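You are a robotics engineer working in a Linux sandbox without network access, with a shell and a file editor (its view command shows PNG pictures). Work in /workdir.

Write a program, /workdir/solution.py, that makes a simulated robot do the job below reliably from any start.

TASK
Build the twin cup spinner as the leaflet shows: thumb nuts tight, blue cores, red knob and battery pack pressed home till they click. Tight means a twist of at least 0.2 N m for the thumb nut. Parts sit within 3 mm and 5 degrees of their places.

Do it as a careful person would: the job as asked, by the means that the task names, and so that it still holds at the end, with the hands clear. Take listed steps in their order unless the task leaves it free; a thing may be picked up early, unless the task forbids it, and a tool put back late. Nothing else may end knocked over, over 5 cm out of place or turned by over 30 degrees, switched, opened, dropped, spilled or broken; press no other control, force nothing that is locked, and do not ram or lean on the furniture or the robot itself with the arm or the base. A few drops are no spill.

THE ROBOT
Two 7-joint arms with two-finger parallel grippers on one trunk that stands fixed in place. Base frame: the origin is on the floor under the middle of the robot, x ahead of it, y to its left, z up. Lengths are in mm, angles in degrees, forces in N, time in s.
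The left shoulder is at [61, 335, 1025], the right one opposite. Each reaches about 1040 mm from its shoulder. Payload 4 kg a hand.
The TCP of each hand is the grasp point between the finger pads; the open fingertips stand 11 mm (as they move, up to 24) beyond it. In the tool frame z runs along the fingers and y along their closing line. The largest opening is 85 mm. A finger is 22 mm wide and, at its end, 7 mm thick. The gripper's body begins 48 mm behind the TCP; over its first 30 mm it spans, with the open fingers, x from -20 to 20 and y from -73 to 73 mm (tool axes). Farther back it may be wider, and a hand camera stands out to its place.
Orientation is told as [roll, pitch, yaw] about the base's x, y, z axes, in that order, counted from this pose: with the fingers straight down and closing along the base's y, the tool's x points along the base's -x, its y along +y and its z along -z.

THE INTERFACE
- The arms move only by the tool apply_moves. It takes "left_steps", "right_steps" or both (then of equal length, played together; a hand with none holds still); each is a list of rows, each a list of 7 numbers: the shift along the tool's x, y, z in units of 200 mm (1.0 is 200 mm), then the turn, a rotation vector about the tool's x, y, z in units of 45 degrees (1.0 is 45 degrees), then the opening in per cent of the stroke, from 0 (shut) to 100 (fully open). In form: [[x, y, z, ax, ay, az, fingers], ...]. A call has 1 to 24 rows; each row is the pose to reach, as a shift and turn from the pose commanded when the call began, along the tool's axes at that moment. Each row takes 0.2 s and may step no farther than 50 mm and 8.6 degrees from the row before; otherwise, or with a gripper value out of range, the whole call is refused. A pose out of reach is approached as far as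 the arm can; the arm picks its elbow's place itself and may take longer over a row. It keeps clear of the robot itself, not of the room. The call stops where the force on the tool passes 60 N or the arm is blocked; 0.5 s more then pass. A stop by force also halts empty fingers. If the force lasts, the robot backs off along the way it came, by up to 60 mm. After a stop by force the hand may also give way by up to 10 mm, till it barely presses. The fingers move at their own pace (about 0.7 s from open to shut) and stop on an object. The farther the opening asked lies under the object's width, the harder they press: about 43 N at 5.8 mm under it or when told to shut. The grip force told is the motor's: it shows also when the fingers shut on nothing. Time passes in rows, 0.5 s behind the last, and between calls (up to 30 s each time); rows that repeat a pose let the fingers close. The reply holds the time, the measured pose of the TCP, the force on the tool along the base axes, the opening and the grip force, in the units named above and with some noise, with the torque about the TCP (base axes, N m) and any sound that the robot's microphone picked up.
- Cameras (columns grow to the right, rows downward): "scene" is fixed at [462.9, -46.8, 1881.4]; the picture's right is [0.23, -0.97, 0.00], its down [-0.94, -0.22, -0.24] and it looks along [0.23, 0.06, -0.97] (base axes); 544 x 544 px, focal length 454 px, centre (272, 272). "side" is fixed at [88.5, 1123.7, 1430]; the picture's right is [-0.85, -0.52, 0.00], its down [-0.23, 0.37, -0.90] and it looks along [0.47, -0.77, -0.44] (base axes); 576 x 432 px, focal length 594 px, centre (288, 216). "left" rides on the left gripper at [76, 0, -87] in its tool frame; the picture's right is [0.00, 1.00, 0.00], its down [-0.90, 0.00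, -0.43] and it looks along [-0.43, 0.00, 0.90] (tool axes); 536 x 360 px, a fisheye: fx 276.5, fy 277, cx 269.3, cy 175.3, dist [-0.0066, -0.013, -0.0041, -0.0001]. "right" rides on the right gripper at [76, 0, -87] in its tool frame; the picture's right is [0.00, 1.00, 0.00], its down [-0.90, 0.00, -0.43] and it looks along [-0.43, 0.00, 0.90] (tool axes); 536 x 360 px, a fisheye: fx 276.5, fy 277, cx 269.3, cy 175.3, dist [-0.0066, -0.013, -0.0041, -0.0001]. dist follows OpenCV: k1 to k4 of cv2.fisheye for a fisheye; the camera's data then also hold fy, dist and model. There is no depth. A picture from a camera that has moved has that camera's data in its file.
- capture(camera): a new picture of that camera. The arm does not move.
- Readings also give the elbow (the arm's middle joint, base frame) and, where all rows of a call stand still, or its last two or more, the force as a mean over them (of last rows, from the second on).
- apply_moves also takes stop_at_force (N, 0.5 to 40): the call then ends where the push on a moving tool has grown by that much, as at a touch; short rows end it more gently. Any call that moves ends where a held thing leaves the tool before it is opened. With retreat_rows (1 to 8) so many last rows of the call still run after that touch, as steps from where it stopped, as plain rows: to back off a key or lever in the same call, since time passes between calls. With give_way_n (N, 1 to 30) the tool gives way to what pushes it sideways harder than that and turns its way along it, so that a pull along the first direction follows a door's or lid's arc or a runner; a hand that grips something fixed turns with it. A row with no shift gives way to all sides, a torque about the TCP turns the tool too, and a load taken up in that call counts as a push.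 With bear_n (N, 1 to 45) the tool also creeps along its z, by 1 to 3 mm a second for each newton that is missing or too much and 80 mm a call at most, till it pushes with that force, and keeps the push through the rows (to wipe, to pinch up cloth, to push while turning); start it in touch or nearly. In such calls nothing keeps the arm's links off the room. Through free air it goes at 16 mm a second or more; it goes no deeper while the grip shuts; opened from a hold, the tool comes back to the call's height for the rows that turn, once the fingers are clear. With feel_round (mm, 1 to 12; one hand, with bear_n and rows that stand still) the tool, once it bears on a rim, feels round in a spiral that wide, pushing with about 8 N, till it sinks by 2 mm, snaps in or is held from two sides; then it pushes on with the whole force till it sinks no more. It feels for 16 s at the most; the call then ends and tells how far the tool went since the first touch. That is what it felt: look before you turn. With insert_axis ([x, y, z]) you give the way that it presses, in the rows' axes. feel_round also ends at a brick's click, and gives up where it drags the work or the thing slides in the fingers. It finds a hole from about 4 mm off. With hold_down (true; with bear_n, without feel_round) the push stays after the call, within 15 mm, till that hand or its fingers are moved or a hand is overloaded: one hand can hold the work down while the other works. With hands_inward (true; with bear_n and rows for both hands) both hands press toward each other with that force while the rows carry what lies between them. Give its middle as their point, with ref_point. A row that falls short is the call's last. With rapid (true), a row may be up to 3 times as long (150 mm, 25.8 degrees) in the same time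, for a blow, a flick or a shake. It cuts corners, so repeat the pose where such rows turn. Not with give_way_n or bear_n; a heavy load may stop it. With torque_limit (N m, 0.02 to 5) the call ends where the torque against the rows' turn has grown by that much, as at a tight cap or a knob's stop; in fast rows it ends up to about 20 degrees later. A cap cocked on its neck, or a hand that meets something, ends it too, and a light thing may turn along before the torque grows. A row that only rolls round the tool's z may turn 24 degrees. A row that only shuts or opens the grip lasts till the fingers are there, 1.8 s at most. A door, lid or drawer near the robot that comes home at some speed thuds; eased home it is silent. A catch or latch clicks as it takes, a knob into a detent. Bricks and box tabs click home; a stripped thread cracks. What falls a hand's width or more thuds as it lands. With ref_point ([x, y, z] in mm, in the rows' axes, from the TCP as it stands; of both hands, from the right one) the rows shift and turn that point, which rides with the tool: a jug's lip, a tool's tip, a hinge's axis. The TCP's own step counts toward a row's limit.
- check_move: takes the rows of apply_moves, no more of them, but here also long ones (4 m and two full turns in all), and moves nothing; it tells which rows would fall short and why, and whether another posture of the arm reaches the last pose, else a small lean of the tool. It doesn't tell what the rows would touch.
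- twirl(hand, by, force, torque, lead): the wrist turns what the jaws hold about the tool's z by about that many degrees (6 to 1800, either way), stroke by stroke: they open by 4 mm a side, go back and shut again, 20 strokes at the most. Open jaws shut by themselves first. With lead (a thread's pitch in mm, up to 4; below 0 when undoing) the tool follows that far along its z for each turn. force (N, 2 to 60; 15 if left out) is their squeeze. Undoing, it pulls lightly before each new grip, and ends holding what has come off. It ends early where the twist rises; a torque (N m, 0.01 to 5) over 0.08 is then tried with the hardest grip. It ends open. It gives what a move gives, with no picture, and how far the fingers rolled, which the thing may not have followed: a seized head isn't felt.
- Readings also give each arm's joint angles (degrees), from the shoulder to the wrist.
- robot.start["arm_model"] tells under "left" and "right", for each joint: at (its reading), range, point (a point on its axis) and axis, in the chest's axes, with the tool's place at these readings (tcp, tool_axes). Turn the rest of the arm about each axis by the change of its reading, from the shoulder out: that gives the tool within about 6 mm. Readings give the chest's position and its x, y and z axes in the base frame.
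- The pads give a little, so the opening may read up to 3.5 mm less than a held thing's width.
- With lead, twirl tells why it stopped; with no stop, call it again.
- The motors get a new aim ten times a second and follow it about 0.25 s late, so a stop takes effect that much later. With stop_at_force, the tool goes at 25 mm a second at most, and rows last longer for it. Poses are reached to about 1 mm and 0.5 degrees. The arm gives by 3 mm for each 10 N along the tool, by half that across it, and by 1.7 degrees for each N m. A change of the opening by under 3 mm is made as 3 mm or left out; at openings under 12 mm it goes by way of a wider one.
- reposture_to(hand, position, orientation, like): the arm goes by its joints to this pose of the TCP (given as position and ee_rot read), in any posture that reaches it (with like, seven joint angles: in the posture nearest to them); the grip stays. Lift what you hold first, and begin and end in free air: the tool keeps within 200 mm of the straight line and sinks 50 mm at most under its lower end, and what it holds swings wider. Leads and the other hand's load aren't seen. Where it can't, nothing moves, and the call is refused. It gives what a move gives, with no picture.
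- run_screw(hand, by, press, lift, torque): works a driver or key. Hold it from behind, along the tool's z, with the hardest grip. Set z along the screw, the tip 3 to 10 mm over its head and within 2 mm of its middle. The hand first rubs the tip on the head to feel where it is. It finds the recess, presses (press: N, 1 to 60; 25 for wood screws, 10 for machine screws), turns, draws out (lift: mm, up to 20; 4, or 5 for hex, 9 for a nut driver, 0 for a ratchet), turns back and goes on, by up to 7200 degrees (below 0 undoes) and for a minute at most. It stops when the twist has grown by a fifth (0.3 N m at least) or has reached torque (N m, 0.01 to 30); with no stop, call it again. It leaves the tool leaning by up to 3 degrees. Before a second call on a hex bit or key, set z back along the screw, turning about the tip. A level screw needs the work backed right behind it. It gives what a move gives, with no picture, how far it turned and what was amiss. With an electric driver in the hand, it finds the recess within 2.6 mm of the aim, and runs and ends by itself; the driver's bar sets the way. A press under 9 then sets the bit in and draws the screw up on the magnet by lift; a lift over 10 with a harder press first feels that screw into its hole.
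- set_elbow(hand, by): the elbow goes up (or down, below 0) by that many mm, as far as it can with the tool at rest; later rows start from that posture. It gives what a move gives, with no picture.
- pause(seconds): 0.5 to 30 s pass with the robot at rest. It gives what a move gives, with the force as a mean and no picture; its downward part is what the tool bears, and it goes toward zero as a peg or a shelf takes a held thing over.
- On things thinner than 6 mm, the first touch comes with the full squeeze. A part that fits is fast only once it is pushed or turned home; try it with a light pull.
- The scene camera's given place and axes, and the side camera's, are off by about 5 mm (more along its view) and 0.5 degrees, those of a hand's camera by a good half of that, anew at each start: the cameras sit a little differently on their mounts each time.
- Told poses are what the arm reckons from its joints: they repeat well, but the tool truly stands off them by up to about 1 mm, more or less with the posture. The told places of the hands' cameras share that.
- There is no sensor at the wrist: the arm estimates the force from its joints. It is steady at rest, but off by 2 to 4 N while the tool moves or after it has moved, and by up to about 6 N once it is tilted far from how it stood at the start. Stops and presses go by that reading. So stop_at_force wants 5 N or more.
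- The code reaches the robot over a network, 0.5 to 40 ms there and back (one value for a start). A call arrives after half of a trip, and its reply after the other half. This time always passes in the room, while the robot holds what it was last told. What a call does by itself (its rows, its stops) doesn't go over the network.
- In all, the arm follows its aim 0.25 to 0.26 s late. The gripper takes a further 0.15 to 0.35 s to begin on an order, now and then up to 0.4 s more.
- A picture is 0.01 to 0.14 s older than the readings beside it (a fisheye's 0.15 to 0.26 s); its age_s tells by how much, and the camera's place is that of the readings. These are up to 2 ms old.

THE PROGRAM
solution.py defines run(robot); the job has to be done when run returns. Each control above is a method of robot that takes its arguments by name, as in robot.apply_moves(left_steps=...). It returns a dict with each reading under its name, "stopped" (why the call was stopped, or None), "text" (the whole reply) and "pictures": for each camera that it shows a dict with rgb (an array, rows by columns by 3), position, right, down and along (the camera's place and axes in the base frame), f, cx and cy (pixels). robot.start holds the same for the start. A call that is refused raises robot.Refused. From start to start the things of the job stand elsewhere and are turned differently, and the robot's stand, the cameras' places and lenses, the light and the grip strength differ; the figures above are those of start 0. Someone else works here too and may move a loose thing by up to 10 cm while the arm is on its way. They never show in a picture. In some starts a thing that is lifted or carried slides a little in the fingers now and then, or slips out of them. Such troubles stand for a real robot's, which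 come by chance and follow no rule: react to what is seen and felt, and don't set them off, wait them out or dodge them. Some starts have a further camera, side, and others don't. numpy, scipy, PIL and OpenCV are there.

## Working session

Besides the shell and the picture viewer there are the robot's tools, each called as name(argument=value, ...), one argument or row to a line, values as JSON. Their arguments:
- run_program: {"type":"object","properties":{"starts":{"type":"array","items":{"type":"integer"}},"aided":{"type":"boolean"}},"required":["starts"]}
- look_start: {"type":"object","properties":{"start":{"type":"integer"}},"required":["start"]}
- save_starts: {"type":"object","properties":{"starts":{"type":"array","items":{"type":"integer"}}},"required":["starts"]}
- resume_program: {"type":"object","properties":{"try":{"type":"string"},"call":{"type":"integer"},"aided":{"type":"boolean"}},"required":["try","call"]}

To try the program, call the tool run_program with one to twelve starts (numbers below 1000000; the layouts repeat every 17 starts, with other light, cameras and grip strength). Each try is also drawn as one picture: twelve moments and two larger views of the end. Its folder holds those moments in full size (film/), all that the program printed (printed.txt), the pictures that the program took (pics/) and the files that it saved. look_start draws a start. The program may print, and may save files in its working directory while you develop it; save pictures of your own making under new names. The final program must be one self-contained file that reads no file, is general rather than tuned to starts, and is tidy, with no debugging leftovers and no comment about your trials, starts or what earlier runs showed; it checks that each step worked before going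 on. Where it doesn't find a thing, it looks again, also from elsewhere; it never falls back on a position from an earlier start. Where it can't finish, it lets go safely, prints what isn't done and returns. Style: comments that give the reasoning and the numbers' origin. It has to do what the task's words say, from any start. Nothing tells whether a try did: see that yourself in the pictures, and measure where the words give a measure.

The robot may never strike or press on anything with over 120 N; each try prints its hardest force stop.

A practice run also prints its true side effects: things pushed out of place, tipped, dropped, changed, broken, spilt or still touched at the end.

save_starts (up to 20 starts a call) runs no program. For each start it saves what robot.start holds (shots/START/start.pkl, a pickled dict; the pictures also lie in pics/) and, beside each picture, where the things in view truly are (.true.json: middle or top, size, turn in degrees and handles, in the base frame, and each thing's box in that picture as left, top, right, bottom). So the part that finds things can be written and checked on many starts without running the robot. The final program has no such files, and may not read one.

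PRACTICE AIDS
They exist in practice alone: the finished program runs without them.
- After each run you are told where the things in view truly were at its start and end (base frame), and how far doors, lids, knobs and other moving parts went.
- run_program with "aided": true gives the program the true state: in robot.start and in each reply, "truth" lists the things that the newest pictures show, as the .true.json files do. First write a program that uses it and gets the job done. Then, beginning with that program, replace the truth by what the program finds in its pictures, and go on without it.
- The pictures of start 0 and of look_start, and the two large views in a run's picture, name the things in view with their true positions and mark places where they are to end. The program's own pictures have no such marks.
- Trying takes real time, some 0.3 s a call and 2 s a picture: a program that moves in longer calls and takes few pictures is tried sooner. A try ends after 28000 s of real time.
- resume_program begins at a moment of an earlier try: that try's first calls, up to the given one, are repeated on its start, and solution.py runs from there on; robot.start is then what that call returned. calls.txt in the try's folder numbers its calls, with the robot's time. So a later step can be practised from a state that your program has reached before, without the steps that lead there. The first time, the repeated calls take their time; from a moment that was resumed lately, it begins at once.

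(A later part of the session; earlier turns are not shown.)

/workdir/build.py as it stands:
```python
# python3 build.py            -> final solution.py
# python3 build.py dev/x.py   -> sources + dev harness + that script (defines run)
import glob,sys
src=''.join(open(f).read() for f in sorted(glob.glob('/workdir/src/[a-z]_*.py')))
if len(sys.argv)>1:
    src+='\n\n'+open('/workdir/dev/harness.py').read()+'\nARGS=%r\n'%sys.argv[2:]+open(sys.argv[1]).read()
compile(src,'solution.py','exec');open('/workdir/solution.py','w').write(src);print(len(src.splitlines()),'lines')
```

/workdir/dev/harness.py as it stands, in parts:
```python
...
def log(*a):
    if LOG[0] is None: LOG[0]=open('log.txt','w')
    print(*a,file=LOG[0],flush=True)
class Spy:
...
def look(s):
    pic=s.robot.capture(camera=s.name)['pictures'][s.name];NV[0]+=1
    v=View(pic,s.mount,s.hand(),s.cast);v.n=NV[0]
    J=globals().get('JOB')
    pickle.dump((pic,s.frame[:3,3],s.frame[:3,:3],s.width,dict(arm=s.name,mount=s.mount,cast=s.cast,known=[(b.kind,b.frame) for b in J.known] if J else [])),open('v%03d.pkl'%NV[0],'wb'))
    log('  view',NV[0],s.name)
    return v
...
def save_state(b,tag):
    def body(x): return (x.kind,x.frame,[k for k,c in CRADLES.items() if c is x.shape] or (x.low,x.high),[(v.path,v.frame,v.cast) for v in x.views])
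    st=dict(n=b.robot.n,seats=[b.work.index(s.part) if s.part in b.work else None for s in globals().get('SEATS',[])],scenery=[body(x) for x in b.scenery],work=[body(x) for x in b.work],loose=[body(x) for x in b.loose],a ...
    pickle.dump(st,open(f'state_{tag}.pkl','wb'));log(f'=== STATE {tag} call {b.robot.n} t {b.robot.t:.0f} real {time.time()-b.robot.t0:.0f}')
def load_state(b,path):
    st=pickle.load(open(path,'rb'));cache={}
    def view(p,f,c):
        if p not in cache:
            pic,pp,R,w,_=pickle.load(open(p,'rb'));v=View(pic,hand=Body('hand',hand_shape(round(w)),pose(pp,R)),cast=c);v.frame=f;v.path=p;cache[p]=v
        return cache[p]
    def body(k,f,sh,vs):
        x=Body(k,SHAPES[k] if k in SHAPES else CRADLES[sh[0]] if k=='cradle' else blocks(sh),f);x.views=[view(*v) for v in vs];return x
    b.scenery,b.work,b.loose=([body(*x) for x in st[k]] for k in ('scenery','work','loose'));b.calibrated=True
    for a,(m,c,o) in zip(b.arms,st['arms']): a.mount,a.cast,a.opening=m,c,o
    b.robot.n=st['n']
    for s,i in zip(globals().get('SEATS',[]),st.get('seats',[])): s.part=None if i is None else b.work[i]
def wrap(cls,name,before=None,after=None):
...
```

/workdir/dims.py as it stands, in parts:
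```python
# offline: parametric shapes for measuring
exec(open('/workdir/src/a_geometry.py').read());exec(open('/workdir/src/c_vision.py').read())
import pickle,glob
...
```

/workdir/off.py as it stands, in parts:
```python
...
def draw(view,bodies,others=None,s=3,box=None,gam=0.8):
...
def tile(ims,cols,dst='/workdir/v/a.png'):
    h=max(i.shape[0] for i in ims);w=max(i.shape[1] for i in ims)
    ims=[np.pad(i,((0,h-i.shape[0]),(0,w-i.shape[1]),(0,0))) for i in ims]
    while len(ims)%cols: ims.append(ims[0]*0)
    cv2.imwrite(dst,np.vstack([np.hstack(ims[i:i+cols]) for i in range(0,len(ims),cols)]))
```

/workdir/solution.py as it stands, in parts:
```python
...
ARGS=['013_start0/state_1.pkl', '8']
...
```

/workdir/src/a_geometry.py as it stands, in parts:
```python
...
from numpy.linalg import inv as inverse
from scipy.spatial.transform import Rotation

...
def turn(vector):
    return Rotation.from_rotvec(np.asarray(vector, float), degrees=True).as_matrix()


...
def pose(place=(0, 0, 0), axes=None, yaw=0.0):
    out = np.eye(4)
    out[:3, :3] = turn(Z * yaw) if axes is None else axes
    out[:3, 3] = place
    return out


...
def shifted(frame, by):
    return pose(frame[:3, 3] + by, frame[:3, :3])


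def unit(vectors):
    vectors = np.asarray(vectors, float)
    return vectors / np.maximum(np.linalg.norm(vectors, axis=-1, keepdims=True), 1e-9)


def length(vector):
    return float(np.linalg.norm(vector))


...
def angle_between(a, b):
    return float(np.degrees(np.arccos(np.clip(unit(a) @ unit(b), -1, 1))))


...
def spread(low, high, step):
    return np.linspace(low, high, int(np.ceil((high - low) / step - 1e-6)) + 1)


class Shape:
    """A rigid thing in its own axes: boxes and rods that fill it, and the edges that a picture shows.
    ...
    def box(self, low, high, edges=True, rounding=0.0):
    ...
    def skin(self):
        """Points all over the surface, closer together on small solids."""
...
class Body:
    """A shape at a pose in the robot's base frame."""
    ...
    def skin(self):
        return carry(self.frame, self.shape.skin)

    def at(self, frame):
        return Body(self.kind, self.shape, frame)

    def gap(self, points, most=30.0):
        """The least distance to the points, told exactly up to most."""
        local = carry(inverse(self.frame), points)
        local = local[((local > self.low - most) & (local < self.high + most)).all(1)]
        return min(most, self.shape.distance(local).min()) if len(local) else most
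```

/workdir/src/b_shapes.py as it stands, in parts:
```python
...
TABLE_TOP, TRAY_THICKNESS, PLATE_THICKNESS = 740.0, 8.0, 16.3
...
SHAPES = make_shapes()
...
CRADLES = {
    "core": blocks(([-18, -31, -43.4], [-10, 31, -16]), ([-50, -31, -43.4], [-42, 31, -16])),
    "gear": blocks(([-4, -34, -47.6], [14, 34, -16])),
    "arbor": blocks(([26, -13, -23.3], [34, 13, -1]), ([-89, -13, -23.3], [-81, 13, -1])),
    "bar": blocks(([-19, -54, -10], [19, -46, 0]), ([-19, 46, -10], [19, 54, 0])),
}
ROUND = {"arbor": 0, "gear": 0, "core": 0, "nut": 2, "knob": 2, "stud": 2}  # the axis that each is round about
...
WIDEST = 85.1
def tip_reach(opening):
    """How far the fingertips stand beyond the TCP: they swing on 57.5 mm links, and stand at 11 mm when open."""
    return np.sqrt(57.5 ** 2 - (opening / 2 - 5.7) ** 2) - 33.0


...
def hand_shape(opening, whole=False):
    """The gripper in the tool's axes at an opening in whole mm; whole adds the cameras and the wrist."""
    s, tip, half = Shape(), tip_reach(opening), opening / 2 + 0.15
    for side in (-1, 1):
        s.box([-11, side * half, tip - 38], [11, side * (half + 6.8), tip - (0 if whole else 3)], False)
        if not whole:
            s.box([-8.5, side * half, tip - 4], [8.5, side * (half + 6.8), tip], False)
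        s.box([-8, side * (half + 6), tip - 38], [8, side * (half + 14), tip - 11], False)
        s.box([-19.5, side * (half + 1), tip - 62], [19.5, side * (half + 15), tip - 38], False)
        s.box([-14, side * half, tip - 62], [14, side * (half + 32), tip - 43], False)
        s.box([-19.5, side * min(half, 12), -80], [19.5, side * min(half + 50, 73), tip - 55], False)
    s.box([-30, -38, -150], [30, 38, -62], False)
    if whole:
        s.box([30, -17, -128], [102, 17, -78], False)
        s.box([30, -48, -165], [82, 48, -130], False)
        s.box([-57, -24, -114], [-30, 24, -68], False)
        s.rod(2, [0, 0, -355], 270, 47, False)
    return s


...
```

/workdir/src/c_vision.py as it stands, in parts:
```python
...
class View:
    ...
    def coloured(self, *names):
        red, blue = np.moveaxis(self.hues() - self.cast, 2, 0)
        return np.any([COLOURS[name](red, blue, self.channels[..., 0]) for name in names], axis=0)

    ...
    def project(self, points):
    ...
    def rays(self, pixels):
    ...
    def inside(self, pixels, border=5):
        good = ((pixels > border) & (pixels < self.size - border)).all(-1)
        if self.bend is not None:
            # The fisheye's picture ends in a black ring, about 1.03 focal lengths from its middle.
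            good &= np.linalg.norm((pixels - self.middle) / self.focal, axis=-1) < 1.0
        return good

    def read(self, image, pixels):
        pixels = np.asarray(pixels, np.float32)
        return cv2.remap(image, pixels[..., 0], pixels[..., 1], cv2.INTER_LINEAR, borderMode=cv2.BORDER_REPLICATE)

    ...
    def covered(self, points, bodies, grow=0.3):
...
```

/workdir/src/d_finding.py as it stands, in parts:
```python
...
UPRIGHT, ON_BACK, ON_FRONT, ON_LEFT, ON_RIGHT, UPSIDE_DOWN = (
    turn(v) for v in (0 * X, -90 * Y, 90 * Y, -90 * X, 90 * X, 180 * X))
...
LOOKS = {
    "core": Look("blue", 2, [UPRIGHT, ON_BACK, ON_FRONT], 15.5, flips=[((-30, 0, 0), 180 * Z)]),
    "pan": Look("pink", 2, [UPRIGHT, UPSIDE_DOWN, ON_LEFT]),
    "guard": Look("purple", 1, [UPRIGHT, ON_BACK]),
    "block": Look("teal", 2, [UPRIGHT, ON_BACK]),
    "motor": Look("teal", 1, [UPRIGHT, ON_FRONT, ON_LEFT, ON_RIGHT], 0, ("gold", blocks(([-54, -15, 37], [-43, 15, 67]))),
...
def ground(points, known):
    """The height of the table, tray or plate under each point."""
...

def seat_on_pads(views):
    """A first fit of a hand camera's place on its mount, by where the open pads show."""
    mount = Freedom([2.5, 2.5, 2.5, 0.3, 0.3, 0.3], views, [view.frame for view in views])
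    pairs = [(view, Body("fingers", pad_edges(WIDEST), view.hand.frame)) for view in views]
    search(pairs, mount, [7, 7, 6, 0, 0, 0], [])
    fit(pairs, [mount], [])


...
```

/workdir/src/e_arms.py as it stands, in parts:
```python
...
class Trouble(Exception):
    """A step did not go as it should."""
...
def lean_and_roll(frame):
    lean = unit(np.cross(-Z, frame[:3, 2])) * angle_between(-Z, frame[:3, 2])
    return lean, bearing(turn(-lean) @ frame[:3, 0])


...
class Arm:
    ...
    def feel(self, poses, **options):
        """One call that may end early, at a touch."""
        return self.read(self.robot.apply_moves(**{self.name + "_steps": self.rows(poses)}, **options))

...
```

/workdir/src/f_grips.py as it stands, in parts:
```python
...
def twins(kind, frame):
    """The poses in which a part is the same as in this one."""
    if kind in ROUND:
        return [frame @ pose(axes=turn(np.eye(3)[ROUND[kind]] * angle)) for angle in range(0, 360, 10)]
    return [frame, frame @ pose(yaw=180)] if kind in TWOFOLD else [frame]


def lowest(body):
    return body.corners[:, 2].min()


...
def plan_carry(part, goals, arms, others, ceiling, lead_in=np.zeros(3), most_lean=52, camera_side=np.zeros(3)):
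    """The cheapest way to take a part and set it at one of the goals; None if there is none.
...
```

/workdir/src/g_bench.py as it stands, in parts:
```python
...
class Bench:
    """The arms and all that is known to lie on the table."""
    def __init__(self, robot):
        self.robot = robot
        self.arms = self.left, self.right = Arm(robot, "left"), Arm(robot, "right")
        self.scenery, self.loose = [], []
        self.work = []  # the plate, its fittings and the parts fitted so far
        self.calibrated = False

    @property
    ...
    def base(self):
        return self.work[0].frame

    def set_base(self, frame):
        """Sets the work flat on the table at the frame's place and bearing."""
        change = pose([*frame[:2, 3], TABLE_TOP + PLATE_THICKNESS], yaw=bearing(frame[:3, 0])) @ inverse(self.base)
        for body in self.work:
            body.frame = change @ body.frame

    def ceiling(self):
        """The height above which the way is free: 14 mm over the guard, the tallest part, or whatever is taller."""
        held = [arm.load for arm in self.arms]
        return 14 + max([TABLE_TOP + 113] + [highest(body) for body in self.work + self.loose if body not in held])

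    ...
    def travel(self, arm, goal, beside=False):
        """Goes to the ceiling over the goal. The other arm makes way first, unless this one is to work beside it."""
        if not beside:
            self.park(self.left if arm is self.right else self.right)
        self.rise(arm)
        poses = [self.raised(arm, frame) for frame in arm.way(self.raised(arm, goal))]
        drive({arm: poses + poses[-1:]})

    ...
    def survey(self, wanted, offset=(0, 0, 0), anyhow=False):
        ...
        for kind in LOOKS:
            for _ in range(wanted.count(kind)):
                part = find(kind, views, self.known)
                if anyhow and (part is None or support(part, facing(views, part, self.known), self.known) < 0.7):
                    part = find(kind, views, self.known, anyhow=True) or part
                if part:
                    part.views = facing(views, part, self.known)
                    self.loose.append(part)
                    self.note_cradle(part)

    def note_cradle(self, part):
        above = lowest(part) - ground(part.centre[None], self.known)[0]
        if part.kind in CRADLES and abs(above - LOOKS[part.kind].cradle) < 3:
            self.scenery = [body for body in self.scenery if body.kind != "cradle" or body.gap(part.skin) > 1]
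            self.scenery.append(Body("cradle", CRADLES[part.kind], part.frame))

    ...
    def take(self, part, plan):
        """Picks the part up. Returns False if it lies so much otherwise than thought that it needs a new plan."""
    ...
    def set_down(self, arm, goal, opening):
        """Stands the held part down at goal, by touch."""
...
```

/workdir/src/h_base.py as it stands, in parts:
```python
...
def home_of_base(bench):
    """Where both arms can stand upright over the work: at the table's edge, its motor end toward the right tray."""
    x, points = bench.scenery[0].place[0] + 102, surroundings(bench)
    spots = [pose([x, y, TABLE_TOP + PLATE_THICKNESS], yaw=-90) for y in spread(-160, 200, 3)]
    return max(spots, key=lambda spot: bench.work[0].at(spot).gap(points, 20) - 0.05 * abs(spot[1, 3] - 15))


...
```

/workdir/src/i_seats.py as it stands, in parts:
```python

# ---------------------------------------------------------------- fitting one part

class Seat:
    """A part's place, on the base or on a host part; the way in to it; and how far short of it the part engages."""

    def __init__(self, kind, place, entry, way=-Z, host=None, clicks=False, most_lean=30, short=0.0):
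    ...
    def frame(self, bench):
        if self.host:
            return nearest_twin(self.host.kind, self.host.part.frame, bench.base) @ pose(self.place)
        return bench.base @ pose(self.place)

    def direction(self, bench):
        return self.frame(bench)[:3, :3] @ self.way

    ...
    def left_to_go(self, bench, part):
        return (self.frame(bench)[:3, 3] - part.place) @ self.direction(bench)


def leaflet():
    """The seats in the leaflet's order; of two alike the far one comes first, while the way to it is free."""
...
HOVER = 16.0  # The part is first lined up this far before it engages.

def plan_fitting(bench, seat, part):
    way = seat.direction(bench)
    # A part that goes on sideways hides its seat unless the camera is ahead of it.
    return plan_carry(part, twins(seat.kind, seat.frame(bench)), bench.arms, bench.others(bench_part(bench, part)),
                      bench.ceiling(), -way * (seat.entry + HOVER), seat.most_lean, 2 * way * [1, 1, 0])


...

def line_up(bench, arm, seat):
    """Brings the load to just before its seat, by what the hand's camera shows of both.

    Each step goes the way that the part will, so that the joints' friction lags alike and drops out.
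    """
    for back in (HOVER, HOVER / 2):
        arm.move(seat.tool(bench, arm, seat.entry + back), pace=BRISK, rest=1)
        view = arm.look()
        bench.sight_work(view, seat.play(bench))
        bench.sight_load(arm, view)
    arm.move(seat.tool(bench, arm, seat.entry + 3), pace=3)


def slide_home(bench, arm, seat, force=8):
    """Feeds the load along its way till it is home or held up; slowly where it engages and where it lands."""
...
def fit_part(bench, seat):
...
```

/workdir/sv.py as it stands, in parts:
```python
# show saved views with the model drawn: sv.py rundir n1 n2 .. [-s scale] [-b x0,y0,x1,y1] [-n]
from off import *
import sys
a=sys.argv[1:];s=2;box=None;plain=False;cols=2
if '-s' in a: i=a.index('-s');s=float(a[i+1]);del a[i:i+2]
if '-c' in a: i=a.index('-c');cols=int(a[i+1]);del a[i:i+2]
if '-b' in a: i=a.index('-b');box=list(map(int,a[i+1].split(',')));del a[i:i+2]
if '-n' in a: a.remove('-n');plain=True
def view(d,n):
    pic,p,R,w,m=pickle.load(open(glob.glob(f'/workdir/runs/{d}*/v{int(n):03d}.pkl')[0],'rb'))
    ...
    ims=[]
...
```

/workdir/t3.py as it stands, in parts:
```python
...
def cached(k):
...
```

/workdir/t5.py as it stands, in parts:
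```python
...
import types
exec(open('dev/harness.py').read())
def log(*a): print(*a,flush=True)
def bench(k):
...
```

```bash
cd /workdir && cat runs/014_start0/log.txt
```

```text
--- seat 2 block
plan block right cost 0.7 w 13.8 open 28/22 at [ 0.   -0.78 36.03] | lean 5 roll -0 far 688 | lean 5 roll -1 far 658 0.1s
plan block right cost 0.7 w 13.8 open 28/22 at [ 0.    0.78 36.03] | lean 5 roll -0 far 679 | lean 5 roll -1 far 658 0.1s
  #84 t151 13 l  469.2 370.3 959.6 | 0.4 0.2 180.0 F 1.0 0.9 -0.7 w 85.1 
  #85 t153 9 r  748.4 -176.8 878.7 | 0.1 4.9 179.9 F -0.7 -1.3 -0.5 w 85.1 
  view 1 right
review block [ 752.92 -176.98  748.3 ] y89.9 t0.0 moved [0.18 0.18 0.19] [ 0.    0.   -0.07] 0.89/144 0.7s
  #87 t156 4 r  748.4 -178.1 844.2 | 0.2 4.9 179.9 F 0.6 -1.6 -0.7 w 27.7 
  view 2 right
review block [ 752.99 -177.03  748.4 ] y89.9 t0.0 moved [-0.04 -0.07  0.1 ] [-0.    0.    0.02] 0.90/138 0.1s
  #89 t158 6 r {'stop_at_force': 10} 752.0 -176.2 808.5 | -0.2 5.0 180.0 F -1.1 -0.7 0.2 w 27.7 
  #90 t159 1 r  752.0 -176.3 808.4 | -0.2 5.0 179.9 F -1.2 -0.7 0.5 w 14.1 
  #91 t160 4 r  752.1 -176.3 824.2 | -0.3 5.1 180.0 F -0.3 -0.8 -1.8 w 14.1 
  #92 t162 5 r  752.2 -176.0 926.8 | -0.2 5.0 180.0 F 0.4 -1.2 -1.2 w 14.1 
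  #93 t164 8 r  600.5 65.1 928.1 | -0.1 4.8 179.1 F -0.5 -0.3 -0.4 w 14.1 
  #94 t166 2 r  601.4 64.4 916.0 | 0.2 5.4 179.1 F 0.7 -0.6 -1.5 w 14.1 
  view 3 right
work [602.44  29.03 756.24] y-91.0 t0.0 moved [0.29 1.01 1.29] [ 0.06  0.1  -0.  ] 0.86/821 0.2s
load block moved (tool axes) [ 0.17  0.18 -0.48] [0.04 0.24 0.02] 0.83/96 0.1s
  #96 t167 2 r  602.2 63.2 908.5 | -0.1 4.7 179.0 F 0.1 -0.9 -1.3 w 14.1 
  view 4 right
work [601.56  29.17 756.42] y-91.0 t0.1 moved [-0.13 -0.89  0.18] [-0.05 -0.03  0.01] 0.86/917 0.2s
load block moved (tool axes) [-0.24 -0.12 -0.19] [-0.06  0.16 -0.08] 0.83/94 0.1s
  #98 t168 2 r  600.5 64.6 903.1 | -0.1 4.4 178.8 F -0.2 -0.1 -1.8 w 14.1 
  #99 t174 24 r {'stop_at_force': 8} 602.1 64.4 816.4 | -0.1 4.9 178.7 F -1.8 -0.9 2.3 w 14.1 
  #100 t175 3 r {'stop_at_force': 8} 602.1 64.4 816.4 | 0.3 4.7 179.1 F 0.0 -0.7 0.5 w 14.1 stopped in row 3 (right hand): FORCE; 
left to go 0.2041811046243561
  #101 t176 1 r  601.4 64.0 816.6 | 0.4 4.2 179.1 F -0.3 -0.1 -1.0 w 22.4 
  #102 t178 4 r  598.5 63.7 851.2 | 0.4 4.2 179.1 F 0.2 -0.4 -0.9 w 22.4 
  #103 t179 4 r  598.8 64.1 892.3 | 0.3 4.3 179.1 F -1.2 -1.9 -0.2 w 85.1 
  view 5 right
work [602.36  29.7  756.59] y-91.0 t0.0 moved [-0.54  0.8   0.16] [ 0.08 -0.04 -0.03] 0.80/982 0.3s
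accept block [-0.43 -0.19  0.3 ] [-0.39 -0.19  0.07] 0.87/130
=== STATE 2 call 104 t 179 real 53
--- seat 3 block
plan block right cost 0.7 w 13.8 open 28/22 at [ 0.    0.78 36.03] | lean 5 roll -0 far 679 | lean 5 roll -1 far 612 0.0s
  #105 t182 9 r  749.3 -227.3 878.8 | 0.1 4.8 179.8 F 0.3 -0.8 0.7 w 85.1 
  view 6 right
review block [ 752.9  -226.43  748.31] y-90.0 t0.0 moved [-0.77 -0.21  0.12] [ 0.   -0.   -0.04] 0.90/142 0.2s
  #107 t184 4 r  748.6 -226.6 844.4 | 0.0 5.3 -179.7 F 0.4 0.1 -0.4 w 28.1 
  view 7 right
review block [ 753.01 -226.83  748.3 ] y-90.1 t0.0 moved [ 0.4   0.11 -0.01] [ 0.    0.   -0.06] 0.89/138 0.1s
  #109 t186 6 r {'stop_at_force': 10} 751.8 -225.9 808.5 | 0.1 4.8 179.9 F -0.7 -0.8 0.6 w 28.1 
  #110 t187 1 r  751.6 -226.3 808.8 | -0.2 4.7 179.9 F 0.2 -1.3 0.2 w 14.1 
  #111 t188 4 r  751.4 -226.2 822.7 | -0.2 4.7 179.9 F -0.6 0.5 -1.3 w 14.1 
  #112 t190 5 r  751.3 -226.6 927.4 | -0.2 4.6 179.9 F -0.7 0.3 -1.9 w 14.1 
  #113 t192 7 r  600.4 -14.2 928.6 | 0.0 5.1 179.2 F -0.3 -1.4 -0.1 w 14.1 
  #114 t193 2 r  600.3 -15.8 917.0 | 0.0 5.1 178.7 F -0.6 -1.0 0.2 w 14.1 
  view 8 right
work [601.56  29.   756.35] y-91.0 t0.1 moved [ 0.71 -0.79 -0.23] [-0.05  0.11 -0.01] 0.85/905 0.2s
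load block moved (tool axes) [ 0.12 -0.02 -0.09] [-0.17  0.49 -0.05] 0.83/97 0.1s
  #116 t194 2 r  600.2 -15.8 908.8 | 0.1 4.6 178.7 F -0.2 -0.3 -1.0 w 14.1 
  view 9 right
work [601.64  29.13 755.74] y-91.0 t0.1 moved [-0.13  0.08 -0.62] [ 0.   -0.02  0.05] 0.86/929 0.3s
load block moved (tool axes) [ 0.23 -0.03  0.03] [-0.11 -0.03 -0.  ] 0.84/96 0.1s
  #118 t196 2 r  599.3 -16.6 903.8 | -0.4 4.5 179.2 F -0.3 -1.5 -1.1 w 14.1 
  #119 t201 24 r {'stop_at_force': 8} 600.0 -15.8 816.7 | -0.4 4.9 179.2 F -0.1 -0.8 -0.4 w 14.1 
  #120 t203 3 r {'stop_at_force': 8} 599.2 -15.8 816.9 | -0.4 4.6 178.8 F 0.2 -1.0 0.6 w 14.1 stopped in row 3 (right hand): FORCE; 
left to go 0.8667583930090563
  #121 t204 1 r  599.1 -16.9 816.2 | -0.3 4.1 178.8 F -0.5 -0.5 -0.2 w 22.4 
  #122 t205 4 r  596.7 -17.3 852.1 | -0.4 4.2 178.8 F -0.2 -1.1 -0.9 w 22.4 
  #123 t207 4 r  596.8 -17.0 892.0 | -0.4 4.1 178.8 F 0.0 -0.7 -1.1 w 85.1 
  view 10 right
work [601.7   29.03 756.13] y-91.0 t0.1 moved [0.1  0.07 0.4 ] [-0.02 -0.02 -0.04] 0.85/886 0.3s
accept block [ 0.06 -0.32  0.08] [ 0.    0.13 -0.08] 0.88/131
=== STATE 3 call 124 t 207 real 101
--- seat 4 arbor
plan arbor left cost 5.6 w 15.8 open 30/24 at [14.19  0.68 -3.88] | lean 14 roll -93 far 691 | lean 14 roll -92 far 591 3.6s
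plan arbor left cost 2.0 w 15.8 open 30/24 at [-42.     2.05  -5.64] | lean 20 roll -92 far 689 | lean 0 roll -91 far 645 0.6s
  #125 t214 10 r  470.2 -370.2 960.0 | 0.0 0.1 -179.9 F -1.5 0.2 -0.6 w 85.1 
  #126 t218 14 l  837.1 413.4 894.6 | -19.8 -0.2 88.1 F 2.1 1.6 -0.3 w 85.1 
  view 11 left
review arbor [853.11 372.12 771.51] y-91.7 t0.0 moved [-0.04 -0.7   0.46] [-0.    0.    0.08] 0.83/171 0.4s
  #128 t220 7 l  835.5 414.4 821.2 | -20.3 0.2 88.1 F 0.6 1.2 -1.0 w 29.3 
  view 12 left
review arbor [852.09 372.1  771.52] y-91.9 t0.0 moved [ 0.05 -1.02  0.01] [ 0.   -0.   -0.13] 0.70/160 0.1s
  #130 t222 6 l {'stop_at_force': 10} 848.1 414.5 788.7 | -19.7 -0.2 88.1 F 0.4 1.1 -0.2 w 29.3 
  #131 t224 1 l  848.1 414.5 788.9 | -19.7 -0.2 88.1 F 1.2 1.6 -0.1 w 16.0 
  #132 t225 4 l  847.6 414.2 804.5 | -19.7 -0.2 88.1 F 0.3 1.1 -2.2 w 16.0 
  #133 t226 4 l  847.4 414.1 896.5 | -19.6 -0.2 88.1 F 1.1 0.8 -1.7 w 16.0 
  #134 t229 10 l  648.8 92.5 897.2 | -0.1 0.2 89.1 F 1.4 1.0 -1.4 w 16.0 
  #135 t230 4 l  647.8 94.1 862.5 | -0.1 0.2 89.1 F 0.6 1.9 -0.3 w 16.0 
  view 13 left
work [600.51  28.65 755.99] y-91.1 t0.1 moved [ 0.4  -1.19 -0.14] [ 0.1  -0.11 -0.09] 0.80/584 0.3s
load arbor moved (tool axes) [ 0.8  -0.02 -0.46] [-0.01  0.44 -0.09] 0.70/116 0.1s
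  #137 t231 2 l  646.8 93.1 854.8 | -0.5 -0.8 88.8 F 0.8 0.2 -0.9 w 16.0 
  view 14 left
work [600.61  28.99 756.03] y-91.0 t0.1 moved [-0.33  0.09  0.04] [-0.01  0.02  0.05] 0.79/566 0.3s
load arbor moved (tool axes) [ 0.38  0.15 -0.35] [-0.02  0.11  0.  ] 0.68/115 0.1s
  #139 t233 2 l  646.6 93.9 848.6 | -0.1 -0.1 88.8 F 0.7 2.7 1.7 w 16.0 
  #140 t236 11 l {'stop_at_force': 8} 648.0 94.0 826.7 | 0.0 -0.1 88.6 F -3.6 2.3 5.5 w 16.0 
left to go 1.0440718300530818
  #141 t237 1 l  647.9 94.3 826.6 | 0.0 -0.1 88.7 F -0.4 1.5 -1.5 w 24.3 
  #142 t238 4 l  647.2 93.8 857.3 | -0.4 -0.7 88.7 F 0.9 0.5 -0.8 w 24.3 
  #143 t240 4 l  646.8 93.9 891.6 | -0.4 -0.6 88.7 F 1.6 -0.2 -0.6 w 85.1 
  view 15 left
work [600.76  28.53 756.25] y-91.1 t0.1 moved [0.46 0.16 0.23] [ 0.01 -0.05 -0.03] 0.81/763 0.3s
accept arbor [-0.74 -0.27 -0.44] [-0.    0.27 -0.14] 0.70/163
=== STATE 4 call 144 t 240 real 155
--- seat 5 arbor
plan arbor left cost 5.4 w 15.8 open 30/24 at [14.19  0.68 -3.88] | lean 14 roll -93 far 691 | lean 14 roll -90 far 610 1.8s
  #145 t245 8 l  788.6 370.0 889.7 | -10.0 9.6 86.7 F -0.6 1.1 0.2 w 85.1 
  view 16 left
review arbor [797.81 372.75 771.24] y-91.9 t0.0 moved [ 1.21 -0.84  0.16] [ 0.    0.   -0.08] 0.82/227 0.5s
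  #147 t248 6 l  788.6 370.1 824.7 | -10.0 10.1 86.2 F -0.2 0.7 -0.2 w 29.6 
  view 17 left
review arbor [797.96 373.71 771.26] y-91.8 t0.0 moved [-0.96  0.13  0.02] [-0.    0.    0.06] 0.80/229 0.1s
  #149 t250 6 l {'stop_at_force': 10} 793.1 363.0 790.2 | -10.4 10.0 86.6 F 2.9 1.9 0.2 w 29.6 
  #150 t251 1 l  794.3 363.1 790.2 | -10.2 9.5 86.6 F -0.1 1.1 -0.4 w 15.6 
  #151 t252 4 l  793.8 363.2 805.3 | -10.2 9.5 86.6 F 0.7 0.8 -1.8 w 15.6 
  #152 t254 4 l  793.7 363.6 899.7 | -10.2 9.5 86.6 F 0.7 1.2 -0.5 w 15.6 
  #153 t257 10 l  559.0 42.7 899.8 | 10.1 10.4 90.3 F 1.1 2.8 -0.1 w 15.6 
  #154 t258 4 l  559.8 43.0 864.0 | 10.2 9.9 90.8 F 0.2 0.9 -0.1 w 15.6 
  view 18 left
work [600.41  28.69 755.92] y-90.9 t0.0 moved [-0.16 -0.35 -0.34] [-0.03  0.08  0.18] 0.74/620 0.3s
load arbor moved (tool axes) [-2.11  0.32 -0.23] [-0.07  0.85  0.06] 0.62/160 0.1s
  #156 t259 2 l  559.0 39.3 856.4 | 9.8 8.9 90.8 F 1.3 2.4 -0.4 w 15.6 
  view 19 left
work [600.78  28.39 756.17] y-90.9 t0.1 moved [0.29 0.38 0.25] [ 0.03  0.01 -0.01] 0.74/659 0.2s
load arbor moved (tool axes) [-0.03 -0.07 -0.08] [0.   0.04 0.07] 0.63/161 0.1s
  #158 t260 2 l  560.0 39.2 850.3 | 9.9 8.9 90.8 F 0.9 0.9 0.4 w 15.6 
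  #159 t263 11 l {'stop_at_force': 8} 559.7 39.5 827.1 | 9.9 9.4 90.7 F 0.0 1.0 5.1 w 15.6 
left to go -0.7093737125158663
  #160 t265 1 l  559.6 39.7 827.1 | 9.9 9.4 90.7 F 1.1 1.1 0.4 w 23.6 
  #161 t266 4 l  565.3 45.6 857.2 | 10.0 8.9 90.8 F -0.3 1.7 -0.2 w 23.6 
  #162 t268 4 l  565.0 45.6 896.3 | 10.0 8.9 90.8 F 0.3 0.0 -2.3 w 85.1 
  view 20 left
work [600.75  28.82 755.78] y-90.9 t0.0 moved [-0.42 -0.04 -0.39] [-0.05 -0.01 -0.02] 0.77/1019 0.3s
accept arbor [ 1.05 -0.46  0.29] [-0.    0.12 -0.18] 0.69/217
=== STATE 5 call 163 t 268 real 201
--- seat 6 bar
plan bar right cost 2.4 w 13.9 open 28/22 at [0.   0.   1.85] | lean 0 roll -0 far 698 | lean 0 roll -1 far 683 0.2s
plan bar NONE 0.1s
  #164 t272 13 l  469.3 369.6 959.6 | 0.2 0.2 -179.9 F 0.7 2.0 -0.8 w 85.1 
  #165 t274 8 r  753.5 -277.9 878.0 | 0.0 0.1 -179.9 F 1.5 -0.5 0.5 w 85.1 
  view 21 right
review bar [ 754.04 -276.58  758.03] y90.0 t0.0 moved [ 0.69 -0.89  0.01] [0.   0.   0.02] 0.83/166 0.2s
  #167 t276 6 r  752.8 -276.2 818.5 | 0.0 -0.1 179.7 F -0.7 -0.1 -0.2 w 28.5 
  view 22 right
review bar [ 752.9  -277.4   757.94] y90.1 t0.0 moved [-0.82  1.14 -0.09] [-0.   -0.    0.13] 0.72/120 0.0s
  #169 t278 6 r {'stop_at_force': 10} 753.2 -277.1 784.7 | 0.0 -0.1 -179.8 F -0.7 -0.3 1.0 w 28.5 
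  #170 t280 1 r  753.3 -277.1 784.9 | 0.0 -0.1 -179.8 F -0.6 -0.3 1.1 w 14.1 
  #171 t281 4 r  753.3 -277.4 799.1 | 0.0 -0.2 -179.8 F 0.1 0.1 -1.7 w 14.1 
  #172 t282 4 r  752.9 -277.3 894.3 | 0.0 -0.2 -179.8 F 0.0 -1.3 -0.2 w 14.1 
  #173 t285 10 r  601.5 64.7 893.4 | -0.1 0.0 179.3 F -0.8 -1.3 -0.2 w 14.1 
  #174 t286 2 r  602.1 63.0 883.1 | -0.1 0.0 178.7 F -0.2 -0.2 -0.2 w 14.1 
  view 23 right
work [601.35  29.14 756.43] y-91.0 t0.1 moved [-0.33  0.6   0.65] [-0.02  0.08 -0.07] 0.77/1221 0.2s
load bar moved (tool axes) [-0.33 -0.01  0.31] [-0.    0.11  0.08] 0.84/102 0.1s
  #176 t287 2 r  602.5 64.1 874.8 | 0.1 -0.1 179.1 F -0.6 0.4 -0.5 w 14.1 
  view 24 right
work [601.47  28.25 755.77] y-91.1 t0.1 moved [ 0.89  0.13 -0.66] [-0.06 -0.08 -0.06] 0.77/1135 0.2s
load bar moved (tool axes) [-0.13  0.17 -0.03] [-0.03 -0.11  0.02] 0.84/102 0.1s
  #178 t288 2 r  603.3 63.3 870.4 | 0.0 -0.1 179.1 F -0.1 -0.2 -0.4 w 14.1 
  #179 t292 14 r {'stop_at_force': 8} 602.3 64.3 843.5 | 0.0 -0.1 179.1 F -2.5 -2.2 5.7 w 14.1 
left to go 0.8302678859922143
  #180 t293 1 r  602.2 64.4 843.4 | 0.0 -0.1 179.1 F -1.0 -1.1 -0.1 w 21.7 
  #181 t295 4 r  601.8 63.8 874.1 | 0.0 -0.1 179.1 F -1.1 0.0 -1.1 w 21.7 
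  #182 t296 3 r  601.9 63.4 891.4 | 0.0 0.0 179.1 F -1.2 -0.7 -1.1 w 84.7 
  view 25 right
work [601.33  29.27 756.49] y-91.0 t0.1 moved [-1.02 -0.16  0.72] [0.07 0.07 0.06] 0.74/1341 0.3s
accept bar [0.13 0.23 0.61] [0.11 0.04 0.01] 0.77/106
=== STATE 6 call 183 t 296 real 246
--- seat 7 bar
plan bar NONE 0.1s
Traceback (most recent call last):
  File "solution.py", line 1833, in run
    log('--- seat',n,s.kind);fit_part(b,s);save_state(b,f'{n}')
                             ~~~~~~~~^^^^^
  File "solution.py", line 1711, in fit_part
    plan = fetch(bench, seat)
  File "solution.py", line 1671, in fetch
    raise Trouble(f"no grip on the {seat.kind} serves")
<run_path>.Trouble: no grip on the bar serves
```

```bash
cd /workdir && python3 - <<'E'
p='src/b_shapes.py';s=open(p).read()
old=s[s.index("        s.box([-19.5, side * min(half, 12), -80]"):s.index("    s.box([-30, -38, -150]")]
s=s.replace(old,"""        s.box([-19.5, side * min(half, 8), -80], [19.5, side * (half + 12), tip - 55], False)
        for y, z in np.linspace([half + 25.7, tip - 51], knuckle, 4)[1:]:
            s.box([-14, side * 20, z - 8], [14, side * (y + 7), z + 10], False)
""")
s=s.replace("""    s, tip, half = Shape(), tip_reach(opening), opening / 2 + 0.15
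    for side in (-1, 1):
        s.box([-11, side * half, tip - 38]""","""    s, tip, half, shut = Shape(), tip_reach(opening), opening / 2 + 0.15, 1 - opening / WIDEST
    knuckle = [62.1 - 6.6 * shut ** 2, -87.6 + 23.8 * shut]  # where the outer link meets its crank
    for side in (-1, 1):
        s.box([-11, side * half, tip - 38]""")
open(p,'w').write(s)
E
cat > q2.py <<'E'
from sv import *
ims=[]
for d,n in (('014',1),('014',2),('013',3),('014',3)):
    v,B=view(d,n);im=draw(v,[],None,1.5)
    px=np.stack(np.meshgrid(np.arange(536),np.arange(360)),-1).reshape(-1,2)
    m=v.covered(v.place+v.rays(px)*300,[v.hand],0).reshape(360,536).astype(np.uint8)
    m=cv2.resize(m,None,fx=1.5,fy=1.5,interpolation=cv2.INTER_NEAREST)
    cv2.drawContours(im,cv2.findContours(m,cv2.RETR_LIST,cv2.CHAIN_APPROX_NONE)[0],-1,(0,255,0),1);ims.append(im[270:])
tile(ims,2)
E
python3 q2.py; cat > lg.sh <<'E'
# compact log: lg.sh run [from-pattern]
f=$(ls -d /workdir/runs/$1*|head -1)/log.txt
grep -v -E '^  view|^review|^work|^load' $f | grep -v -E '^  #[0-9]+ t[0-9]+ [0-9]+ [lr]  .* w [0-9.]+ $' | sed -n "/${2:-.}/,\$p" | cut -c1-${3:-260}
E
```

```text
(no output)
```

View /workdir/v/a.png

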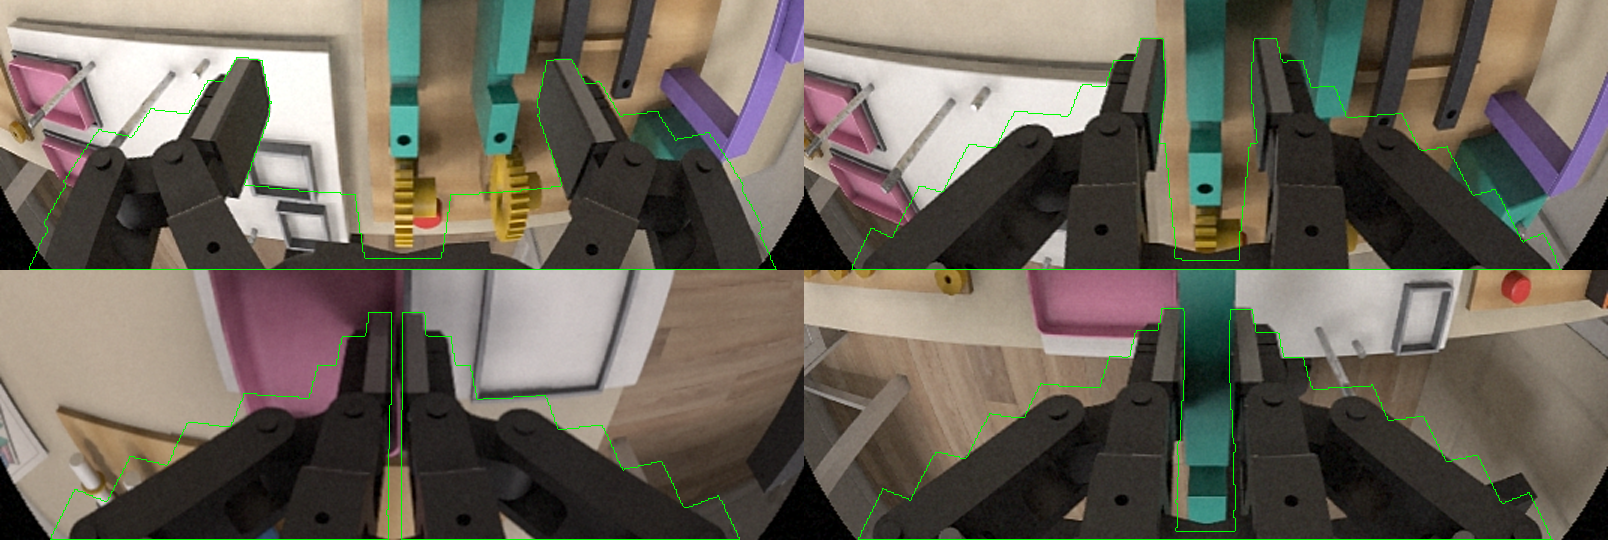

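```bash
cd /workdir && python3 - <<'E'
p='src/b_shapes.py';s=open(p).read()
s=s.replace("[19.5, side * (half + 15), tip - 38], False)","[19.5, side * (half + 15), tip - 41], False)")
open(p,'w').write(s)
p='src/a_geometry.py';s=open(p).read()
s=s.replace("from scipy.spatial.transform","from scipy.spatial import cKDTree\nfrom scipy.spatial.transform")
open(p,'w').write(s)

p='src/d_finding.py';s=open(p).read()
s=s.replace('''def seat_on_pads(views):''','''def find_clutter(views, known):
    """Points of the table that hold something else than parts of the job, or that no view shows to be bare."""
    grid = np.stack(np.meshgrid(spread(480, 960, 8), spread(-640, 640, 8), [TABLE_TOP + 1]), -1).reshape(-1, 3)
    grid = grid[ground(grid, known) == TABLE_TOP]
    solid = [body for body in known if body.kind not in ("table", "wall")]
    bare, looks = np.zeros((2, len(grid)))
    for view in views:
        pixels = view.project(grid)
        seen = view.inside(pixels) & (unit(grid - view.place)[:, 2] < -0.5)
        seen[seen] = ~view.covered(grid[seen], solid + [view.hand], 2)
        bare += seen * view.read(np.float32(view.coloured("table", "wood")), pixels[None])[0]
        looks += seen
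    # Deep shadow along a board's edge is no clutter.
    edge = np.any([ground(grid + 14 * way, known) > TABLE_TOP for way in (X, -X, Y, -Y)], axis=0)
    return grid[(bare < 0.4 * looks + 0.1) & ~edge]


def seat_on_pads(views):''')
open(p,'w').write(s)

p='src/g_bench.py';s=open(p).read()
s=s.replace("""        self.calibrated = False
""","""        self.clutter = np.zeros((0, 3))
        self.calibrated = False
""")
s=s.replace("""                    self.note_cradle(part)
""","""                    self.note_cradle(part)
        self.clutter = find_clutter(views, self.known)
""")
open(p,'w').write(s)

p='src/i_seats.py';s=open(p).read()
a=s.index("def plan_fitting");b=s.index("def line_up")
rest=s[b:];s=s[:a].rstrip()+"\n"
open(p,'w').write(s)
open('src/j_fetching.py','w').write('''

# ---------------------------------------------------------------- getting a part into a grip that serves

def plan_fitting(bench, seat, part, others):
    way = seat.direction(bench)
    # A part that goes on sideways hides its seat unless the camera is ahead of it.
    return plan_carry(part, twins(seat.kind, seat.frame(bench)), bench.arms, others, bench.ceiling(),
                      -way * (seat.entry + HOVER), seat.most_lean, 2 * way * [1, 1, 0])


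def free_spots(bench, part, rest, room, toward, on_plate):
    """Places where the part can stand flat with room all round, nearest to toward first; each a list of poses."""
    boards = [body for body in bench.known if body.kind in ("tray", "plate")]
    taken = [body.skin for body in bench.others(part, *boards) if body.kind not in ("table", "wall")]
    tree = cKDTree(np.vstack(taken + [bench.clutter])[:, :2])
    front = bench.scenery[0].place[0]
    grid = np.stack(np.meshgrid(spread(front + 40, 840, 12), spread(-540, 540, 12), [0]), -1).reshape(-1, 3)
    grid[:, 2] = ground(grid, boards)
    grid = grid[on_plate | (grid[:, 2] < TABLE_TOP + 12)]
    grid = grid[np.argsort(np.linalg.norm((grid - toward)[:, :2], axis=1))]
    models, fits = [], []
    for yaw in range(0, 360, 30):
        model = part.at(pose(axes=turn(Z * yaw) @ rest))
        model.frame = shifted(model.frame, -model.centre * [1, 1, 0] - lowest(model) * Z)
        outline = np.unique(np.rint(model.skin[:, :2] / 12), axis=0) * 12
        feet = (grid[:, None] + np.pad(outline + 6 * unit(outline), [(0, 0), (0, 1)])).reshape(-1, 3)
        good = (ground(feet, boards) == feet[:, 2]) & (feet[:, 0] > front + 15)
        good[good] = tree.query(feet[good, :2], distance_upper_bound=room)[0] > room
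        models.append(model)
        fits.append(good.reshape(len(grid), -1).all(1))
    fits, offered = np.array(fits).T, []
    for place, fit_at in zip(grid[fits.any(1)], fits[fits.any(1)]):
        if all(length(place - other) > 35 for other in offered):
            offered.append(place)
            yield [shifted(model.frame, place) for model, good in zip(models, fit_at) if good]


def resting_places(bench, part, rest, room, toward, on_plate):
    """Like free_spots; but a part that would roll away goes into an empty cradle."""
    if rest is UPRIGHT and ROUND.get(part.kind) == 0:
        for cradle in bench.scenery:
            if cradle.shape is CRADLES[part.kind] and all(cradle.gap(other.skin) > 3 for other in bench.loose if other is not part):
                yield twins(part.kind, cradle.frame)
    else:
        yield from itertools.islice(free_spots(bench, part, rest, room, toward, on_plate), 25)


def plan_regrip(bench, seat, part):
    """A way to stand the part upright where a hand can take it anew for its seat, or else to turn it partway."""
    others, toward, options = bench.others(part), seat.frame(bench)[:3, 3], []
    for goals in resting_places(bench, part, UPRIGHT, 22, toward, True):
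        second = plan_fitting(bench, seat, part.at(goals[0]), others)
        first = second and plan_carry(part, goals, bench.arms, others, bench.ceiling(), 20 * Z)
        if first:
            options.append((first.cost + second.cost, first))
        if len(options) == 4:
            break
    if options:
        return min(options, key=lambda option: option[0])[1]
    for rest in LOOKS[part.kind].rests[1:]:
        if angle_between(rest[2], part.frame[2, :3]) > 45 and rest[2, 2] > -0.5:
            for goals in itertools.islice(resting_places(bench, part, rest, 45, part.place, False), 4):
                first = plan_carry(part, goals, bench.arms, others, bench.ceiling(), 20 * Z)
                if first:
                    return first
    return None


def plan_clearing(bench, part, can_do):
    """A neighbour that keeps the hand from doing something with the part, and a plan to set it aside."""
    for other in sorted(bench.loose, key=lambda body: body.gap(part.skin, 90)):
        if other is not part and other.gap(part.skin, 90) < 90 and can_do(bench.others(part, other)):
            for goals in resting_places(bench, other, UPRIGHT, 65, other.place, False):
                goals = [goal for goal in goals if other.at(goal).gap(part.skin, 90) >= 90]
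                plan = goals and plan_carry(other, goals, bench.arms, bench.others(other), bench.ceiling(), 20 * Z)
                if plan:
                    return other, plan
    return None


def next_carry(bench, seat):
    """The next part to take, the plan for it, and whether that ends in the seat."""
    parts = [part for part in bench.loose if part.kind == seat.kind]
    direct = [(part, plan_fitting(bench, seat, part, bench.others(part)), True) for part in parts]
    if any(plan for _, plan, _ in direct):
        return min((option for option in direct if option[1]), key=lambda option: option[1].cost)

    def can_lift(part, others):
        return plan_carry(part, [shifted(part.frame, 5 * Z)], bench.arms, others, bench.ceiling())

    for part in parts:
        plan = can_lift(part, bench.others(part)) and plan_regrip(bench, seat, part)
        if plan:
            return part, plan, False
    for part in parts:
        clearing = (plan_clearing(bench, part, lambda others: plan_fitting(bench, seat, part, others))
                    or plan_clearing(bench, part, lambda others: can_lift(part, others)))
        if clearing:
            return *clearing, False
    raise Trouble(f"no grip on the {seat.kind} serves" if parts else f"no {seat.kind} is to be seen")


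def fetch(bench, seat):
    """Takes up a part for the seat in a grip that serves to fit it."""
    for _ in range(8):
        part, plan, final = next_carry(bench, seat)
        if bench.take(part, plan):
            if final:
                return plan
            bench.set_down(plan.arm, plan.goal, plan.release_opening)
    raise Trouble(f"the {seat.kind} could not be taken")
''')
open('src/k_fitting.py','w').write("\n\n# ---------------------------------------------------------------- fitting one part\n\n"+rest)
p='src/i_seats.py';s=open(p).read()
s=s.replace("---- fitting one part","---- where the parts go")
open(p,'w').write(s)
p='dev/harness.py';s=open(p).read()
s=s.replace("st=dict(n=b.robot.n,","st=dict(n=b.robot.n,clutter=b.clutter,").replace("    b.robot.n=st['n']\n","    b.robot.n=st['n'];b.clutter=st.get('clutter',b.clutter)\n")
open(p,'w').write(s)
E
cat > t6.py <<'E'
# dry run of the whole plan on the surveyed layouts
from t5 import *
import t5
QUIET=[True]
def dry(k):
    b=bench(k);vs,_=cached(k);b.clutter=find_clutter(vs,b.known);b.set_base(home_of_base(b));out=[f'== {k} home y {b.base[1,3]:.0f}']
    t5.log=lambda *a:None
    for s in leaflet():
        t=time.process_time();line=s.kind
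        try:
            for _ in range(5):
                part,plan,final=next_carry(b,s);f=lambda g:'%.0f/%.0f'%(length(lean_and_roll(g)[0]),lean_and_roll(g)[1])
                line+=f' [{"" if final else part.kind+"->"+str(plan.goal[:3,3].round())} {plan.arm.name[0]} c{plan.cost:.1f} w{plan.width:.0f} {f(part.frame@plan.grip)} {f(plan.goal@plan.grip)}]'
                part.frame=plan.goal;plan.arm.frame=plan.goal@plan.grip
                if final: b.loose.remove(part);b.work.append(part);s.part=part;break
        except Trouble as e:
            line+=' TROUBLE '+str(e);s.part=Body(s.kind,SHAPES[s.kind],s.frame(b));b.work.append(s.part)
        out.append(line+' %.0fs'%(time.process_time()-t))
    print(*[l for l in out if '-v' in sys.argv or '==' in l or '->' in l or 'TROUBLE' in l or max(map(float,re.findall(r' c(-?[0-9.]+)',l)))>5],sep='\n',flush=True)
import re
if __name__=='__main__':
    for k in sys.argv[1:]:
        if k!='-v': dry(int(k))
E
export OMP_NUM_THREADS=1 OPENBLAS_NUM_THREADS=1; time python3 t6.py 0 -v
```

```text
== 0 home y 29
pan [ l c3.0 w2 0/-2 0/0] 1s
pan [ l c3.1 w2 0/-2 0/0] 1s
block [ r c0.7 w14 5/-0 5/0] 0s
block [ r c0.7 w14 5/-0 5/0] 0s
arbor [ l c2.1 w16 20/-92 0/-90] 2s
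arbor [ l c3.4 w16 10/-92 0/-90] 1s
bar [ r c2.4 w14 0/-0 0/0] 0s
bar [guard->[ 780. -468.  740.] r c0.8 w13 10/-0 10/-0] [ r c2.4 w14 0/-0 0/0] 2s
nut [ l c1.3 w25 0/-42 0/-70] 3s
nut [ l c1.2 w25 0/-52 0/-70] 2s
nut [nut->[ 672. -108.  756.] l c2.4 w25 10/-19 10/-50] [ r c1.6 w25 0/-10 0/0] 15s
nut [ l c1.2 w25 0/-12 0/-50] 1s
gear [ r c-0.6 w62 10/89 10/90] 1s
gear [ r c-0.8 w62 10/90 10/90] 1s
core [ l c-1.0 w56 0/-91 0/-90] 0s
core [ l c-1.0 w56 0/-92 0/-90] 0s
battery [battery->[ 552. -300.  748.] l c9.9 w48 45/-92 45/180] [ r c1.0 w48 0/-0 0/90] 4s
motor [ r c0.9 w42 5/90 5/90] 0s
knob [ r c1.4 w25 0/66 0/70] 3s
guard [ r c1.0 w13 10/-0 10/0] 0s
real	0m37.087s
user	0m36.605s
sys	0m0.444s
```

```bash
cd /workdir && sed -i 's/view.read(np.float32(view.coloured("table", "wood")), pixels\[None\])\[0\]/view.read(np.float32(view.coloured("table")), pixels[None])[0]/' src/d_finding.py && cat > dev/nut.py <<'E'
def run(robot):
    global JOB,SEATS
    b=JOB=Bench(Spy(robot));SEATS=leaflet()
    try:
        load_state(b,'/workdir/runs/'+ARGS[0])
        for n,s in enumerate(SEATS[:8]):
            if s.part: continue
            log('--- seat',n,s.kind);fit_part(b,s);save_state(b,f'{n}')
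        seat=SEATS[8];plan=fetch(b,seat);arm=plan.arm
        b.travel(arm, shifted(plan.goal, -(seat.entry + HOVER) * seat.direction(b)) @ plan.grip)
        line_up(b,arm,seat);log('left',slide_home(b,arm,seat,5));arm.look()
        for k in range(2):
            arm.feel([arm.frame@pose(yaw=15*(i+1)) for i in range(6)],bear_n=6);log('left',seat.left_to_go(b,arm.load),arm.reply['left_wrist_torque'])
        arm.look();arm.load=None
        for k in range(2):
            arm.read(b.robot.twirl(hand=arm.name,by=720,force=15,lead=1.0,torque=0.3));log(arm.reply['text']);arm.look()
    except Exception: log(traceback.format_exc());print(traceback.format_exc())
E
python3 build.py dev/nut.py 014_start0/state_6.pkl
```

```text
1950 lines
```

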